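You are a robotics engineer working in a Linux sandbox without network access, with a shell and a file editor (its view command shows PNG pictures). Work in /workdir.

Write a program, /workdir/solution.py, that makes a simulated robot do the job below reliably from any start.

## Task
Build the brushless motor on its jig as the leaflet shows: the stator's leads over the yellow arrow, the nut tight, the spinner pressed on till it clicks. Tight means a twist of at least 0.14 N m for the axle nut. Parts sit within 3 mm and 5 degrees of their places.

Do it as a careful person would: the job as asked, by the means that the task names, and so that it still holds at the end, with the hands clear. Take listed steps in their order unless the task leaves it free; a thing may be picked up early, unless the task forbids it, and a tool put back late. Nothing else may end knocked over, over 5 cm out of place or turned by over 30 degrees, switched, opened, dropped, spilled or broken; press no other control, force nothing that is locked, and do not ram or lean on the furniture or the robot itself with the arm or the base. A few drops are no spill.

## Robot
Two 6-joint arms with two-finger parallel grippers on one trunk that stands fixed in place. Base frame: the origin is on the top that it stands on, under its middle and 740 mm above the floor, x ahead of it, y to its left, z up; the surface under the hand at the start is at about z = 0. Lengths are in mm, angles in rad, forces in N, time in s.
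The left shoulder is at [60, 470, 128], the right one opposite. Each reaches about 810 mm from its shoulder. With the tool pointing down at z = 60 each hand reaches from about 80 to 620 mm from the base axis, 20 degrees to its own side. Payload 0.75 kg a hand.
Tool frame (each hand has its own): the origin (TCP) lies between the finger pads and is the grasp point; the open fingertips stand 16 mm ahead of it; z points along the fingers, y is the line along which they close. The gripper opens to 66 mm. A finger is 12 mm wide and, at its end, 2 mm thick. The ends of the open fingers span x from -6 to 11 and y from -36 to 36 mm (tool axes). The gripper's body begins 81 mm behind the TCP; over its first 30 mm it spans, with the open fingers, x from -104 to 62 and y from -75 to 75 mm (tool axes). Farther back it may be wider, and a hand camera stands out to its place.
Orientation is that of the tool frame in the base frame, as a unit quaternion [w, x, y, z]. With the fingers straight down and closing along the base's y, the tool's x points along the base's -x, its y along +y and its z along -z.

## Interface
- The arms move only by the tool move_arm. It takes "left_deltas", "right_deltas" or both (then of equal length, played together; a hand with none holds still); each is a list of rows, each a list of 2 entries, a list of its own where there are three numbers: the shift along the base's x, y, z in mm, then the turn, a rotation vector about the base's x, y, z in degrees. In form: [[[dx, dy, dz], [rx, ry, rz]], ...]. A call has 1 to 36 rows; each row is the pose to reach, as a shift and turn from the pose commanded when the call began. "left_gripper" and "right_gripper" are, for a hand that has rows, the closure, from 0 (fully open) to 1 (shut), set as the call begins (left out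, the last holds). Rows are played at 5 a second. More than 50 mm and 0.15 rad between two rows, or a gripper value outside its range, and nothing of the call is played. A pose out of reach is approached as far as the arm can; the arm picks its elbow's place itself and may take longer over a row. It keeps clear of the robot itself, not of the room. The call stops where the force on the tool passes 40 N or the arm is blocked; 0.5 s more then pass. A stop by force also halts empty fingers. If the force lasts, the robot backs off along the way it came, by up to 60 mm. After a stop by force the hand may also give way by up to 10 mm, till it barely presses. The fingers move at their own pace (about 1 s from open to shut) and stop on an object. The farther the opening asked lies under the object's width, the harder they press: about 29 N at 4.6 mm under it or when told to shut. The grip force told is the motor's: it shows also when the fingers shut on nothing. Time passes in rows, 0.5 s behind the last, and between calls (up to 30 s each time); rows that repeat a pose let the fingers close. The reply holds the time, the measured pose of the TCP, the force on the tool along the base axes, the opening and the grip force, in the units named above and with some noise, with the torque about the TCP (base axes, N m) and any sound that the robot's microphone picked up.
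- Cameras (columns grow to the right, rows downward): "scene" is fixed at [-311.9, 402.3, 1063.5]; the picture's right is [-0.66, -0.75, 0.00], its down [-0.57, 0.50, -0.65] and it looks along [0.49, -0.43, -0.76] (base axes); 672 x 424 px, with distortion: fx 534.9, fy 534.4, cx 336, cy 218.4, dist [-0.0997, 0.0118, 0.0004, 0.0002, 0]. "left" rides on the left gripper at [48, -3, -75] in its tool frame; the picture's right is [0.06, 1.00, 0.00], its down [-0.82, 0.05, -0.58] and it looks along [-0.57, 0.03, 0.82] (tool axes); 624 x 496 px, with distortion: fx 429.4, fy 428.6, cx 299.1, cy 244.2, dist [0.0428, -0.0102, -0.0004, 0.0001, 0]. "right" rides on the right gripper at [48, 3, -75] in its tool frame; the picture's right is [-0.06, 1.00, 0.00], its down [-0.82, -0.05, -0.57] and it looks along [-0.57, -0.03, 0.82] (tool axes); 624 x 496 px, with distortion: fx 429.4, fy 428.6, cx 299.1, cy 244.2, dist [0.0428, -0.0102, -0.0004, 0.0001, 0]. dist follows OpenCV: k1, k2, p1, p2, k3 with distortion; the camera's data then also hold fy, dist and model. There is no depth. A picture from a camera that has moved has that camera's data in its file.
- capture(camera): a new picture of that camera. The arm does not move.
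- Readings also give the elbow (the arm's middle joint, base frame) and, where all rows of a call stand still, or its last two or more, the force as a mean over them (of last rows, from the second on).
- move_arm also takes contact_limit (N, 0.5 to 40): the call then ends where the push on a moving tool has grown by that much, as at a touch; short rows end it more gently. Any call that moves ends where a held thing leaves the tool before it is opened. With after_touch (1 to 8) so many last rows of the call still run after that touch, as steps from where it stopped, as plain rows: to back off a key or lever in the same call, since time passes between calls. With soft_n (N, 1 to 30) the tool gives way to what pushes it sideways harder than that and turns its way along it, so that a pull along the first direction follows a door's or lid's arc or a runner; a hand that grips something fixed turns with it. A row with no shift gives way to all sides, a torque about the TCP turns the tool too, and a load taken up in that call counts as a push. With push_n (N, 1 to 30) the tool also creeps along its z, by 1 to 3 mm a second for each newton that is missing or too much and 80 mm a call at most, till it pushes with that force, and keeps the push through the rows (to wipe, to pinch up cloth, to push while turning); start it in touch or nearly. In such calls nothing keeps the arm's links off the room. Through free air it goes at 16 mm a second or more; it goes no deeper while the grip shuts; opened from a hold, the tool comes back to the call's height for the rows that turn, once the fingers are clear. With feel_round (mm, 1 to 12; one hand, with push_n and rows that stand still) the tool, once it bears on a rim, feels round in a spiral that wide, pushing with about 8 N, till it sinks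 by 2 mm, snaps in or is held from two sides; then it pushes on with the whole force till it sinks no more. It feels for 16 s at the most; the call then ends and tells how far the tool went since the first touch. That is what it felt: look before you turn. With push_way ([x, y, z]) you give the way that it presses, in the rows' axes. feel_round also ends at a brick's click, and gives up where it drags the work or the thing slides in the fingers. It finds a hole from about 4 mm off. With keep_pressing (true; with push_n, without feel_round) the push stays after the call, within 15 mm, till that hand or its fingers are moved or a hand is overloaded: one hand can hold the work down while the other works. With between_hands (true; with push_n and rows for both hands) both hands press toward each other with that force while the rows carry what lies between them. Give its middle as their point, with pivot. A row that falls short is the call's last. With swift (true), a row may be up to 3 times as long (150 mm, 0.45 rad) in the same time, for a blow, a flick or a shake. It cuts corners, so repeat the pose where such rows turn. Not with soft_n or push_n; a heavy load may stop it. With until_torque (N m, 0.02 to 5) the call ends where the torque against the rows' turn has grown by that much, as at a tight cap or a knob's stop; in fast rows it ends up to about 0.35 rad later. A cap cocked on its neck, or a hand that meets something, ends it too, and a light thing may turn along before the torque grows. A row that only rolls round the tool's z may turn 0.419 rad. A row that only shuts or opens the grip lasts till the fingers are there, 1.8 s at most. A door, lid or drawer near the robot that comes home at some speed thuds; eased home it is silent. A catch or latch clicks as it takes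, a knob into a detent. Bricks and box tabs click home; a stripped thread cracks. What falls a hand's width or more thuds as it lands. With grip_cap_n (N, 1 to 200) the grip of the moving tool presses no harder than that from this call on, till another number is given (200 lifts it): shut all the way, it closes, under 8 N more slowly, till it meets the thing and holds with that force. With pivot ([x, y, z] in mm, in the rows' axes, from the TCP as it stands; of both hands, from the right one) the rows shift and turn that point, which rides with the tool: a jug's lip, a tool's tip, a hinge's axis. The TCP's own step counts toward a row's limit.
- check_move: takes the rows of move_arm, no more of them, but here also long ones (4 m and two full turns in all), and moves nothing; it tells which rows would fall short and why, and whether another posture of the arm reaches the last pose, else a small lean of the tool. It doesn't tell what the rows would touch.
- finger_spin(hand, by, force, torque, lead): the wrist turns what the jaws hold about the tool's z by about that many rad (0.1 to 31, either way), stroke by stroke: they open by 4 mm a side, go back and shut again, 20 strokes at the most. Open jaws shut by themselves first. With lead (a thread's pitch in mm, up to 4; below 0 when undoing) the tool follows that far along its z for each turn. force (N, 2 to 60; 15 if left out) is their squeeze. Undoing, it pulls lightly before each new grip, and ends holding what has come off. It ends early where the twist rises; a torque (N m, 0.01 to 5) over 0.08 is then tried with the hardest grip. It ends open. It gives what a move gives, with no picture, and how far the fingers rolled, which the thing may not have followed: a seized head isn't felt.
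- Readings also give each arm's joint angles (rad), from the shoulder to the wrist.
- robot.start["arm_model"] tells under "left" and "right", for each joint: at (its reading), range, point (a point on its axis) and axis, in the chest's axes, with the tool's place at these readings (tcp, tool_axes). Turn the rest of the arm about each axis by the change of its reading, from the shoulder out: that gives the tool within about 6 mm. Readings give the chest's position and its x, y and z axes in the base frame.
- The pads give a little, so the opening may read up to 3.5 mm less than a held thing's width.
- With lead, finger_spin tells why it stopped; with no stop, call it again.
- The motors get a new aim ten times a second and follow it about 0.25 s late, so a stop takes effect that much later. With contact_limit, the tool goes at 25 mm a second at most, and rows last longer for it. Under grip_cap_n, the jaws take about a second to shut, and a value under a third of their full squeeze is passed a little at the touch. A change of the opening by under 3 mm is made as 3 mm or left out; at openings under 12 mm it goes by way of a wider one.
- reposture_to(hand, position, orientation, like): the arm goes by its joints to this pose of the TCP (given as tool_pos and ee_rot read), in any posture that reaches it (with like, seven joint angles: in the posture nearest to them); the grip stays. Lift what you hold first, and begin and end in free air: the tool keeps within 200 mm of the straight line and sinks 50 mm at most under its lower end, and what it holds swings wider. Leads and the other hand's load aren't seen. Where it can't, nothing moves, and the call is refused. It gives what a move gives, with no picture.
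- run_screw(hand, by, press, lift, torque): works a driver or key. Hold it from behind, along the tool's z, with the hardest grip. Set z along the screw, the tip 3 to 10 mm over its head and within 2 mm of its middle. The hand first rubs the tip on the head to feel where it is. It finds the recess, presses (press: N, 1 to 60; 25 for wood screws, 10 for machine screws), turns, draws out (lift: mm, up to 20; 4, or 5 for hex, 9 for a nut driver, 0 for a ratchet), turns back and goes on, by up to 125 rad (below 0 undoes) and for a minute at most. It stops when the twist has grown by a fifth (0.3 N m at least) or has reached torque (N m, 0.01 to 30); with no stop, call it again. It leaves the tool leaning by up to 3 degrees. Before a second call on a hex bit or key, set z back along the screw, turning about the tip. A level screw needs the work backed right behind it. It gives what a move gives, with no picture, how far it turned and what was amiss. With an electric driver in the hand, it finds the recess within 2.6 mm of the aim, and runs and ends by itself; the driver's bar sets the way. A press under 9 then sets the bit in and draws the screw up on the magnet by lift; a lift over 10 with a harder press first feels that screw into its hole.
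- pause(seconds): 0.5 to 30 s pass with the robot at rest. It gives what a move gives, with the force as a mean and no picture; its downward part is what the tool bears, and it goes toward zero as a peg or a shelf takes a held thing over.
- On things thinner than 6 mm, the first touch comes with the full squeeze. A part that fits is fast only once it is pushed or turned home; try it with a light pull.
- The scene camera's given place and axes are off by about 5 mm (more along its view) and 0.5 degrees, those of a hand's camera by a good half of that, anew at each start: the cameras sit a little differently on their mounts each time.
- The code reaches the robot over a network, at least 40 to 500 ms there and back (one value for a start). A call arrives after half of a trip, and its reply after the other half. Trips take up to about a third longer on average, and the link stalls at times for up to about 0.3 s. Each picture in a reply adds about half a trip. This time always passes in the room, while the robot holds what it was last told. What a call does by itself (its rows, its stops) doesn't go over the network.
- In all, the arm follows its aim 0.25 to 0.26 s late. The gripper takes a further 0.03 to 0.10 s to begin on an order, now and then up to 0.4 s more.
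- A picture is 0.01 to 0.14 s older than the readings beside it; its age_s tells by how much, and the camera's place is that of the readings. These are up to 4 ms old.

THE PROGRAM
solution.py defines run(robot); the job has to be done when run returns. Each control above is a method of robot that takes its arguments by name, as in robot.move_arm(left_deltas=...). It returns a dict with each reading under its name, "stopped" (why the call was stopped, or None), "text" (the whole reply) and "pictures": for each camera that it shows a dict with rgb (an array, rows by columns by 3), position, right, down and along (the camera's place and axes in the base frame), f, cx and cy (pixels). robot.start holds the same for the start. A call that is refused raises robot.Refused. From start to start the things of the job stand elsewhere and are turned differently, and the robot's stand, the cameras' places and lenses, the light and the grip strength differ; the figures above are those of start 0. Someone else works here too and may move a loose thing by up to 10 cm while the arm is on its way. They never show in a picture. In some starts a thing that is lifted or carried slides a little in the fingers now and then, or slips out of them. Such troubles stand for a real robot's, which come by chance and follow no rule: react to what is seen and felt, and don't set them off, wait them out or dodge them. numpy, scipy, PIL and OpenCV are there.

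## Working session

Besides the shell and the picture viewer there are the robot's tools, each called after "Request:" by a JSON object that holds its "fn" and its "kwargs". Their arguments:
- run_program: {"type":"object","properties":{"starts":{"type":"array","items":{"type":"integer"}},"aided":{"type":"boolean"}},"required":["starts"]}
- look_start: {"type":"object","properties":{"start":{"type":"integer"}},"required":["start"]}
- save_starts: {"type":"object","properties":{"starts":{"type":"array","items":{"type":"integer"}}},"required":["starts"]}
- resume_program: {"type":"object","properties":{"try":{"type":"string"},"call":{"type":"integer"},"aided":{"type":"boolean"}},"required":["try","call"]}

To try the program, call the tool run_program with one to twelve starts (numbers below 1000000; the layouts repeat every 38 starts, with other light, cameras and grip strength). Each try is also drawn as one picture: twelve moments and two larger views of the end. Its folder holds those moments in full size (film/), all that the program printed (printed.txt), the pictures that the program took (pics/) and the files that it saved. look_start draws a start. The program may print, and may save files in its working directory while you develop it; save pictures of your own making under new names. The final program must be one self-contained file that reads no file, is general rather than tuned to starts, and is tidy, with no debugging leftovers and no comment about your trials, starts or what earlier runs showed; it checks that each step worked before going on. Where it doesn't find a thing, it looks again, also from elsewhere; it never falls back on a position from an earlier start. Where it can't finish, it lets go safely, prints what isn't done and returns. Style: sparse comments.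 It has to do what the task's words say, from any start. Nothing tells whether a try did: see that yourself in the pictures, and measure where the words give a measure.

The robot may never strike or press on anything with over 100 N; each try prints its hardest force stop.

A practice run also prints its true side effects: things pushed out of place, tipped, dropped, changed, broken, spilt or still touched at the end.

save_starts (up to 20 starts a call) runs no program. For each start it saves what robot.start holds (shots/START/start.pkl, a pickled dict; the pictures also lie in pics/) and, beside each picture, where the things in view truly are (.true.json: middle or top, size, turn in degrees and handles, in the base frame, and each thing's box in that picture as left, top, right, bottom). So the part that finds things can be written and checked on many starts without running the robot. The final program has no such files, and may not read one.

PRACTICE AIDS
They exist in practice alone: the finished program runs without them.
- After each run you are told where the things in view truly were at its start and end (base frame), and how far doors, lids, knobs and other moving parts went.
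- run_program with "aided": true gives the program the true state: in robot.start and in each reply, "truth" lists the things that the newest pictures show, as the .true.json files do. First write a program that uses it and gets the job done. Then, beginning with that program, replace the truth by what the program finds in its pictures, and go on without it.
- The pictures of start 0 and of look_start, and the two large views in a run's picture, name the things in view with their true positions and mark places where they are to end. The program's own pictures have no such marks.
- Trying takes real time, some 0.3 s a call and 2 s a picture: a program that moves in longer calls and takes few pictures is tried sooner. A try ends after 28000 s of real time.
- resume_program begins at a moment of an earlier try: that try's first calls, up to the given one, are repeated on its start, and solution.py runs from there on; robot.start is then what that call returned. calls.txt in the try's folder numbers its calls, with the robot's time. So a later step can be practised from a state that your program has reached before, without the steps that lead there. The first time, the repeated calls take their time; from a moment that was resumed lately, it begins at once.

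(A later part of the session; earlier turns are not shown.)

View /workdir/pics/m.png

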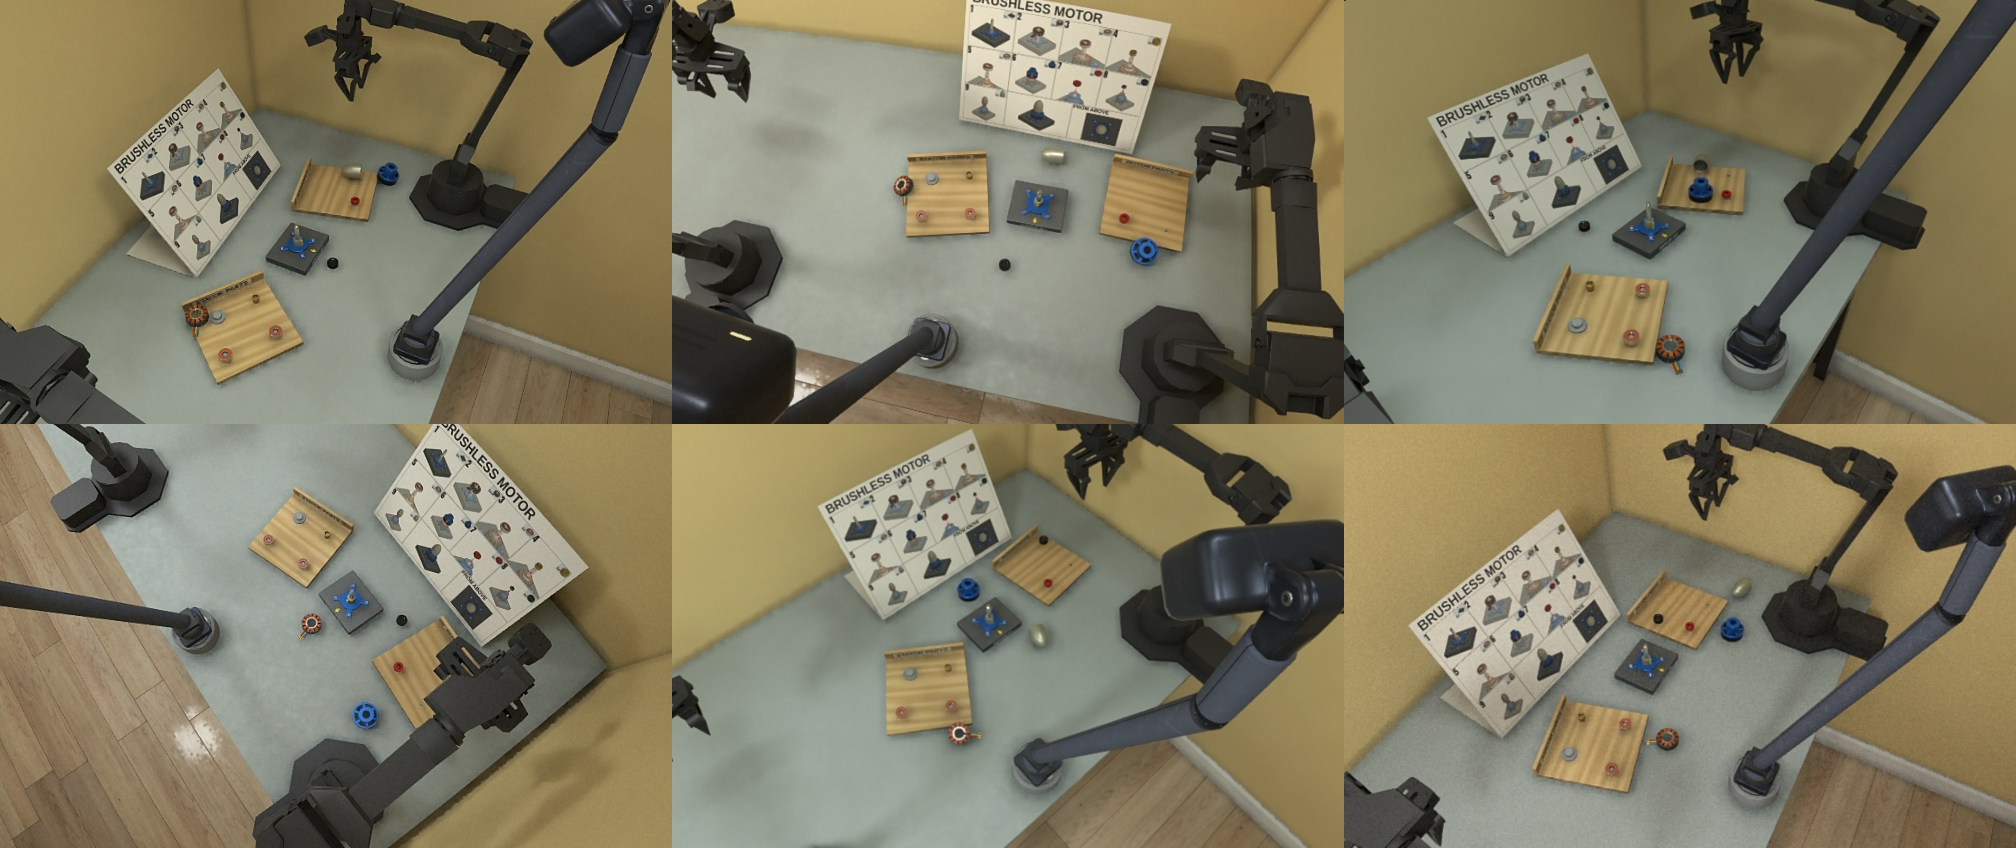

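```bash
cd /workdir && ls && wc -l src/*.py && cat build.sh
```

```text
a10.py
a5.py
a6.py
a7.py
a8.py
a9.py
an1.py
an2.py
an3.py
an4.py
an5.py
arm0.py
arm1.py
b1.py
b2.py
base1.py
build.sh
d1.py
d2.py
d3.py
d4.py
d5.py
d6.py
devlog.py
ds.py
f1.py
f2.py
f3.py
f4.py
fv.py
jig0.py
jig1.py
jig2.py
jigfit.pkl
jigfit2.pkl
jigfit3.pkl
kin.py
lg.py
mont.py
o1.py
o1a.txt
o1b.txt
odd.py
p1.py
p2.py
p3.py
pics
probe.pkl
r1.py
r2.py
r3.py
runs
s1.py
s2.py
s3.py
shots
solution.py
src
start0
t1.py
t2.py
t3.py
t4.py
tab.py
v.py
v1.py
v2.py
v3.py
vis.py
w1.py
  102 src/10_geometry.py
  231 src/20_picture.py
   71 src/30_jig.py
  128 src/40_parts.py
  285 src/50_hand.py
  101 src/60_room.py
  171 src/65_moves.py
  260 src/70_job.py
 1349 total
#!/bin/bash
# build.sh final | build.sh [dev files]; lines ending in "#dev" are dropped from the final build
cd /workdir
if [ "$1" = final ]; then cat src/*.py | grep -v '#dev$' > solution.py; else cat src/*.py "$@" > solution.py; fi
python3 -c "import ast;ast.parse(open('solution.py').read())"
```

```bash
cd /workdir && cat src/10_geometry.py src/20_picture.py src/30_jig.py
```

```text
"""Builds the brushless motor on its jig. Lengths are in mm, angles in rad."""
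import copy
import functools

import cv2
import numpy as np
from scipy.ndimage import gaussian_filter1d
from scipy.optimize import least_squares
from scipy.spatial.transform import Rotation

X, Y, Z = np.eye(3)
DOWN = np.diag([-1.0, 1.0, -1.0])


class Trouble(Exception):
    """A step did not work out."""


# ---------------------------------------------------------------- geometry

def rot(vector):
    return cv2.Rodrigues(np.asarray(vector, float))[0]


def rotvec(R):
    return Rotation.from_matrix(R).as_rotvec()


def pose(R=None, t=(0, 0, 0)):
    T = np.eye(4)
    T[:3, 3] = t
    if R is not None:
        T[:3, :3] = R
    return T


def shift(t):
    return pose(None, t)


def inv(T):
    return pose(T[:3, :3].T, -T[:3, :3].T @ T[:3, 3])


def apply(T, points):
    return np.asarray(points, float) @ T[:3, :3].T + T[:3, 3]


def nudged(T, step):
    return T @ pose(rot(step[3:]), step[:3])


def offset(A, B):
    """The step that takes pose A to pose B, in A's axes."""
    D = inv(A) @ B
    return np.r_[D[:3, 3], rotvec(D[:3, :3])]


def norm(v):
    return np.linalg.norm(v, axis=-1)


def unit(v):
    return v / np.maximum(norm(v), 1e-9)[..., None]


def heading(angle):
    angle = np.asarray(angle, float)
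    return np.stack([np.cos(angle), np.sin(angle), 0 * angle], -1)


def azimuth(v):
    return np.arctan2(v[1], v[0])


def wrap(angle):
    return (angle + np.pi) % (2 * np.pi) - np.pi


def swing(a, b):
    """The smallest rotation that takes direction a to direction b."""
    axis = np.cross(a, b)
    return rot(unit(axis) * np.arctan2(norm(axis), np.dot(a, b)))


def tilt(T):
    return np.arccos(np.clip(T[2, 2], -1, 1))


def slant(tools):
    return np.arccos(np.clip(-tools[..., 2, 2], -1, 1))


def orthonormal(M):
    u, _, vt = np.linalg.svd(M)
    return u @ vt


def facing(yaw, lean=0.0):
    """Tool axes: the camera looks toward yaw; the fingers lean that way from straight down."""
    return rot(Z * yaw) @ rot(-Y * lean) @ DOWN


# ---------------------------------------------------------------- pictures and edge fitting

BLUE = np.array([-0.5, -0.5, 1.0])
DARK = np.array([-0.4, -0.4, -0.4])
RED = np.array([1.0, -1.5, 0.5])
BRASS = np.array([0.3, 0.5, -1.3])
COPPER = np.array([1.0, -0.6, -0.4])
ANY = np.zeros(3)


class Picture:
    def __init__(self, data):
        self.rgb = np.asarray(data["rgb"], np.float32)
        self.size = np.array(self.rgb.shape[1::-1])
        self.focal = np.array([data["f"], data.get("fy", data["f"])])
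        self.centre = np.array([data["cx"], data["cy"]])
        self.dist = np.array(data.get("dist", np.zeros(5)), float)
        axes = np.column_stack([data["right"], data["down"], data["along"]])
        self.told = pose(orthonormal(axes), data["position"])
        self.pose = self.told
        self.free = np.ones(self.rgb.shape[:2], np.float32)
        self.slope_maps = {}

    @property
    def eye(self):
        return self.pose[:3, 3]

    def lens(self, P):
        depth = np.maximum(P[..., 2], 1e-3)
        x, y = np.clip(P[..., 0] / depth, -1.5, 1.5), np.clip(P[..., 1] / depth, -1.5, 1.5)
        k1, k2, p1, p2, k3 = self.dist
        r = x * x + y * y
        gain = 1 + r * (k1 + r * (k2 + r * k3))
        return self.centre + self.focal * np.stack(
            [x * gain + 2 * p1 * x * y + p2 * (r + 2 * x * x),
             y * gain + p1 * (r + 2 * y * y) + 2 * p2 * x * y], -1)

    def project(self, points, T=np.eye(4)):
        return self.lens(apply(inv(self.pose) @ T, points))

    def at_height(self, pixels, z):
        K = np.array([[self.focal[0], 0, self.centre[0]], [0, self.focal[1], self.centre[1]], [0, 0, 1]])
        flat = cv2.undistortPoints(np.asarray(pixels, float).reshape(-1, 1, 2), K, self.dist)[:, 0]
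        rays = np.c_[flat, np.ones(len(flat))] @ self.pose[:3, :3].T
        return self.eye + rays * ((z - self.eye[2]) / np.minimum(rays[:, 2], -1e-3))[:, None]

    def shows(self, pixels):
        return sample(self.free, pixels) > 0.99

    def hide(self, pixels, margin=3):
        hull = cv2.convexHull(np.round(pixels).astype(np.int32).reshape(-1, 2))
        cv2.fillConvexPoly(self.free, hull, 0)
        cv2.polylines(self.free, [hull], True, 0, 2 * margin)

    def without(self, T, radius, low, high):
        """This picture with a cylinder hidden."""
        view = copy.copy(self)
        view.free = self.free.copy()
        view.hide(self.project(np.concatenate([arc(radius, z, 16, ANY)[:, 0] for z in (low, high)]), T))
        return view

    def slopes(self, colour):
        """The gradient of a colour at each pixel, as a complex number."""
        key = tuple(colour)
        if key not in self.slope_maps:
            if any(key):
                smooth = cv2.GaussianBlur(self.rgb @ np.float32(colour), (0, 0), 1.3)
                down, right = np.gradient(smooth)
                self.slope_maps[key] = np.complex64(right + 1j * down)
            else:
                maps = np.array([self.slopes(c) for c in (DARK, 1.5 * BLUE)])
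                self.slope_maps[key] = np.where(abs(maps[0]) > abs(maps[1]), *maps)
        return self.slope_maps[key]


def sample(image, pixels):
    flat = np.asarray(pixels, np.float32).reshape(-1, 2)
    rows = np.zeros((-(-max(len(flat), 1) // 1024) * 1024, 2), np.float32)
    rows[:len(flat)] = flat
    values = cv2.remap(image, rows.reshape(-1, 1024, 2), None, cv2.INTER_LINEAR)
    return values.reshape(len(rows), -1)[:len(flat)].reshape(np.shape(pixels)[:-1] + image.shape[2:])


# A rim is an array of edge points, each with its place, its tangent, the way out of the
# thing, and the colour weights that are higher inside than outside.

def rim(points, along, out, colour):
    return np.stack(np.broadcast_arrays(points, along, out, colour), 1).astype(float)


def line(a, b, count, out, colour):
    a, b = np.asarray(a, float), np.asarray(b, float)
    return rim(a + (b - a) * (np.arange(count)[:, None] + 0.5) / count, unit(b - a), out, colour)


def arc(radius, z, count, colour, start=0.0, end=2 * np.pi, centre=(0, 0, 0)):
    out = heading(start + (end - start) * (np.arange(count) + 0.5) / count)
    return rim(out * radius + Z * z + centre, np.cross(Z, out), out, colour)


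def bore(radius, z, count, colour):
    return arc(radius, z, count, colour) * np.array([1, 1, -1, 1])[:, None]


def turned_away(edges, eye, limit=0.0):
    return edges[(unit(eye - edges[:, 0]) * edges[:, 2]).sum(1) < limit]


def flanks(radius, low, high, count, colour, eye):
    """The two straight sides of an upright cylinder's outline."""
    if norm(eye[:2]) < radius + 0.25 * abs(eye[2] - high):
        return np.zeros((0, 4, 3))
    outs = heading(azimuth(eye) + np.array([-1, 1]) * np.arccos(radius / norm(eye[:2])))
    return np.concatenate([line(o * radius + Z * low, o * radius + Z * high, count, o, colour) for o in outs])


def outline(profile, colour, eye, spacing=2.0):
    """The outline of a convex turned shape, given as (radius, z) from its foot up."""
    corners = np.array(profile, float)
    faces = unit(np.diff(corners, axis=0))[:, ::-1] * [1, -1]
    faces = np.concatenate([[[0, -1]], faces, [[0, 1]]])
    edges = []
    for (r, z), below, above in zip(corners, faces, faces[1:]):
        ring = arc(r, z, int(2 * np.pi * r / spacing), colour)
        normals = [ring[:, 2] * face[0] + Z * face[1] for face in (below, above)]
        fronts = [((eye - ring[:, 0]) * n).sum(1) > 0 for n in normals]
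        ring[:, 2] = unit(sum(normals))
        edges.append(ring[fronts[0] != fronts[1]])
    for a, b, face in zip(corners, corners[1:], faces[1:]):
        cosine = (face @ a - face[1] * eye[2]) / (face[0] * norm(eye[:2]) + 1e-9)
        length = norm(b - a) * norm(np.cross(unit(eye), Z))
        if abs(cosine) < 0.97 and length > spacing:
            for o in heading(azimuth(eye) + np.array([-1, 1]) * np.arccos(cosine)):
                edges.append(line(o * a[0] + Z * a[1], o * b[0] + Z * b[1], int(length / spacing),
                                  o * face[0] + Z * face[1], colour))
    return np.concatenate(edges)


def behind(points, eye, radius, low, high):
    """Which points an upright cylinder round the origin hides."""
    rays = eye - points
    steps = (np.linspace(low, high, 12)[:, None] - points[:, 2]) / np.maximum(rays[:, 2], 1e-3)
    passed = points[:, :2] + steps[..., None] * rays[:, :2]
    return ((norm(passed) < radius) & (steps > 1e-3)).any(0)


def drawn(picture, T, edges):
    """Edge points in the picture, with their tangents and outward normals."""
    at, ahead, outside = picture.project(edges[:, 0] + 0.1 * np.array([0 * edges[:, 1], edges[:, 1], edges[:, 2]]), T)
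    tangent = unit(ahead - at)
    normal = tangent[:, ::-1] * [-1, 1]
    return at, tangent, normal * np.where(((outside - at) * normal).sum(1) < 0, -1, 1)[:, None]


def agreement(picture, T, edges, shifts):
    """How well edges agree with the picture's, from 0 to 1, when moved by each of some pixel shifts."""
    at, _, normal = drawn(picture, T, edges)
    u, v = (np.clip(at[:, k].round().astype(int) + shifts[:, [k]], 0, picture.size[k] - 1) for k in (0, 1))
    index, total = v * picture.size[0] + u, 0
    for colour in np.unique(edges[:, 3], axis=0):
        same = (edges[:, 3] == colour).all(1)
        slope = picture.slopes(colour).take(index[:, same]) * np.complex64(normal[same] @ [-1, 1j])
        strength = np.maximum((slope.real if colour.any() else abs(slope.real)) - abs(slope.imag), 0)
        total += (picture.free.take(index[:, same]) * strength / (strength + 4)).sum(1)
    return total / max(len(edges), 1) + np.zeros(len(shifts))


def best_shift(picture, shape, T, span):
    """Slides a shape over the picture by up to span mm; gives the best agreement and the pose for it."""
    seen = apply(inv(picture.pose), T[:3, 3])
    scale = picture.focal[0] / max(seen[2], 50)
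    step = max(2, int(0.6 * scale))
    steps = np.arange(-int(span * scale / step), int(span * scale / step) + 1) * step
    shifts = np.stack(np.meshgrid(steps, steps), -1).reshape(-1, 2)
    scores = agreement(picture, T, shape(apply(inv(T), picture.eye)), shifts)
    found = picture.at_height(picture.lens(seen) + shifts[scores.argmax()], T[2, 3])[0]
    return scores.max(), pose(T[:3, :3], found)


def find_edges(picture, T, edges, reach):
    """Looks across each edge point for the picture's edge, up to reach pixels away."""
    colour = edges[:, 3]
    at, tangent, normal = drawn(picture, T, edges)
    steps = np.arange(-reach - 2, reach + 2.1, 0.5)
    across = at[:, None] + normal[:, None] * steps[:, None]
    profile = sum(sample(picture.rgb, across + k * tangent[:, None]) for k in (-1, 0, 1)) / 3
    slope = -2 * gaussian_filter1d(profile, 1.6, axis=1, order=1)
    strength = np.where(colour.any(1)[:, None], (slope * colour[:, None]).sum(2), 0.6 * norm(slope))
    seen = picture.shows(across)
    strength = np.where(seen, strength, 0)
    best = np.argmax((strength * (1 - 0.4 * (steps / (reach + 2)) ** 2))[:, 4:-4], 1) + 4
    before, peak, after = (strength[np.arange(len(at)), best + k] for k in (-1, 0, 1))
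    fine = np.clip(0.5 * (before - after) / np.minimum(before - 2 * peak + after, -1e-6), -1, 1)
    found = at + normal * (steps[best] + 0.5 * fine)[:, None]
    sharp = (peak > 2.5) & (peak > 0.97 * np.maximum(before, after)) & (np.minimum(before, after) > 0)
    visible = seen[:, len(steps) // 2 - 4:len(steps) // 2 + 5].all(1)
    return found, normal, sharp & visible, visible


class Fit:
    """The pose near a guess at which a shape's edges lie on those in the pictures.

    Blur makes things look a little larger or smaller, so the edges may also move outward together.
    """

    def __init__(self, pictures, shape, guess, slack, reaches=(8, 5, 3, 2, 2), start=None):
        prior = np.diag(1 / np.r_[slack, 0.35] ** 2)
        T = guess if start is None else start
        for reach in reaches:
            rows, misses, self.visible = [np.zeros((0, 7))], [np.zeros(0)], 0
            for picture in pictures:
                edges = shape(apply(inv(T), picture.eye))
                found, normal, good, visible = find_edges(picture, T, edges, reach)
                points, normal = edges[good, 0], normal[good]
                at = picture.project(points, T)
                moves = ((picture.project(points + 0.01 * np.eye(3)[:, None], T) - at) * normal).sum(2).T * 100
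                rows.append(np.c_[moves, np.cross(points, moves), np.ones(len(at))])
                misses.append(((at - found[good]) * normal).sum(1))
                self.visible += visible.sum()
            A, miss = np.concatenate(rows), np.concatenate(misses)
            drift, step = np.r_[offset(guess, T), 0], np.zeros(7)
            for scale in np.geomspace(reach, max(0.45, reach / 5), 6):
                weight = 1 / (1 + ((miss + A @ step) / scale) ** 2) / 0.7 ** 2
                info = A.T @ (A * weight[:, None])
                step = -np.linalg.solve(info + prior, A.T @ (weight * miss) + prior @ drift)
            T = nudged(T, step[:6])
        self.pose = T
        self.info = info[:6, :6] - np.outer(info[:6, 6], info[6, :6]) / (info[6, 6] + prior[6, 6])
        self.hits = int((abs(miss + A @ step) < max(1.0, 140 / norm(pictures[0].eye - T[:3, 3]))).sum())
        self.quality = self.hits / max(self.visible, 1)

# ---------------------------------------------------------------- the jig
# Its frame stands on the table under the axle; the yellow arrow points along -x.

JIG_TOP, MOUNT_TOP, BOSS_TOP, AXLE_TOP = 20.0, 25.4, 43.0, 86.0


def jig_plate():
    edges = []
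    for angle in np.arange(4) * np.pi / 2:
        edges.append(arc(23.9, MOUNT_TOP, 12, BLUE, angle - 0.5, angle + 0.5))
        u, v = heading(angle + np.pi / 4), heading(angle + 3 * np.pi / 4)
        for side in (v, -v):
            edge = side * 5.56 + Z * 24.4
            edges.append(line(u * 27 + edge, u * 39 + edge, 6, side, BLUE))
        edges.append(line(u * 41.86 - 3 * v + Z * 24.4, u * 41.86 + 3 * v + Z * 24.4, 4, u, BLUE))
        edges.append(arc(3.37, 26.0, 10, -BLUE, centre=u * 36.33))
    for s in (-1, 1):
        edges.append(line((50 * s, -54, JIG_TOP), (50 * s, 54, JIG_TOP), 20, X * s, DARK))
        edges.append(line((-44, 60 * s, JIG_TOP), (44, 60 * s, JIG_TOP), 20, Y * s, DARK))
    return np.concatenate(edges)


def jig_arrow():
    edges = [line((-33.7, -1, JIG_TOP), (-33.7, 1, JIG_TOP), 2, X, -BLUE)]
    for s in (-1, 1):
        edges.append(line((-34.7, 1.9 * s, JIG_TOP), (-39, 1.9 * s, JIG_TOP), 3, Y * s, -BLUE))
        edges.append(line((-41.25, 3.42 * s, JIG_TOP), (-44.45, 0.85 * s, JIG_TOP), 3, Y * s - X, -BLUE))
    return np.concatenate(edges)


JIG_PLATE, JIG_ARROW = jig_plate(), jig_arrow()


def jig_shape(stack=()):
    """The jig's edges that show past the cylinders (radius, low, high) stacked on it."""
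    def shape(eye):
        edges = turned_away(JIG_PLATE, eye, 0.15)
        if not stack:
            edges = np.concatenate([edges, JIG_ARROW])
        for radius, low, high in [(9.8, MOUNT_TOP, BOSS_TOP), (5, BOSS_TOP, AXLE_TOP), *stack]:
            edges = edges[~behind(edges[:, 0], eye, radius + 1, low, high)]
        extra = [] if stack else [flanks(9.8, 28, 38, 5, -BLUE, eye)]
        bare = max([50] + [high + 8 for _, _, high in stack])
        if bare < 72:
            extra.append(flanks(4.93, bare, 76, int(76 - bare) // 3, ANY, eye))
        return np.concatenate([edges, *extra])
    return shape


def spot_jig(picture, near, span, yaws):
    """Finds the blue cross round a place; gives the jig's rough pose and how well it matched."""
    blue = picture.rgb @ BLUE / (picture.rgb.mean(2) + 20)
    grid = np.arange(-span - 60, span + 61, 1.5)
    ground = np.stack(np.broadcast_arrays(near[0] + grid[:, None], near[1] + grid, MOUNT_TOP), -1)
    plan = sample((blue > 0.22).astype(np.float32), picture.project(ground))
    a, b = np.meshgrid(*[np.arange(-54, 55, 1.5)] * 2, indexing="ij")
    best = (0.0, np.eye(4))
    for scale in (0.92, 1.0, 1.08):
        for yaw in yaws:
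            c, s = np.cos(yaw + np.pi / 4) / scale, np.sin(yaw + np.pi / 4) / scale
            u, v = abs(a * c + b * s), abs(b * c - a * s)
            r = np.hypot(u, v)
            cross = ((r < 24) | (np.maximum(u, v) < 42) & (np.minimum(u, v) < 5.5)) & (r > 10)
            match = cv2.matchTemplate(plan, cross.astype(np.float32), cv2.TM_CCOEFF_NORMED)
            i, j = np.unravel_index(match.argmax(), match.shape)
            if match[i, j] > best[0]:
                middle = picture.eye + (ground[i + 36, j + 36] - picture.eye) / scale
                best = (match[i, j], pose(rot(Z * yaw), middle - Z * MOUNT_TOP))
    return best[1], best[0]
```

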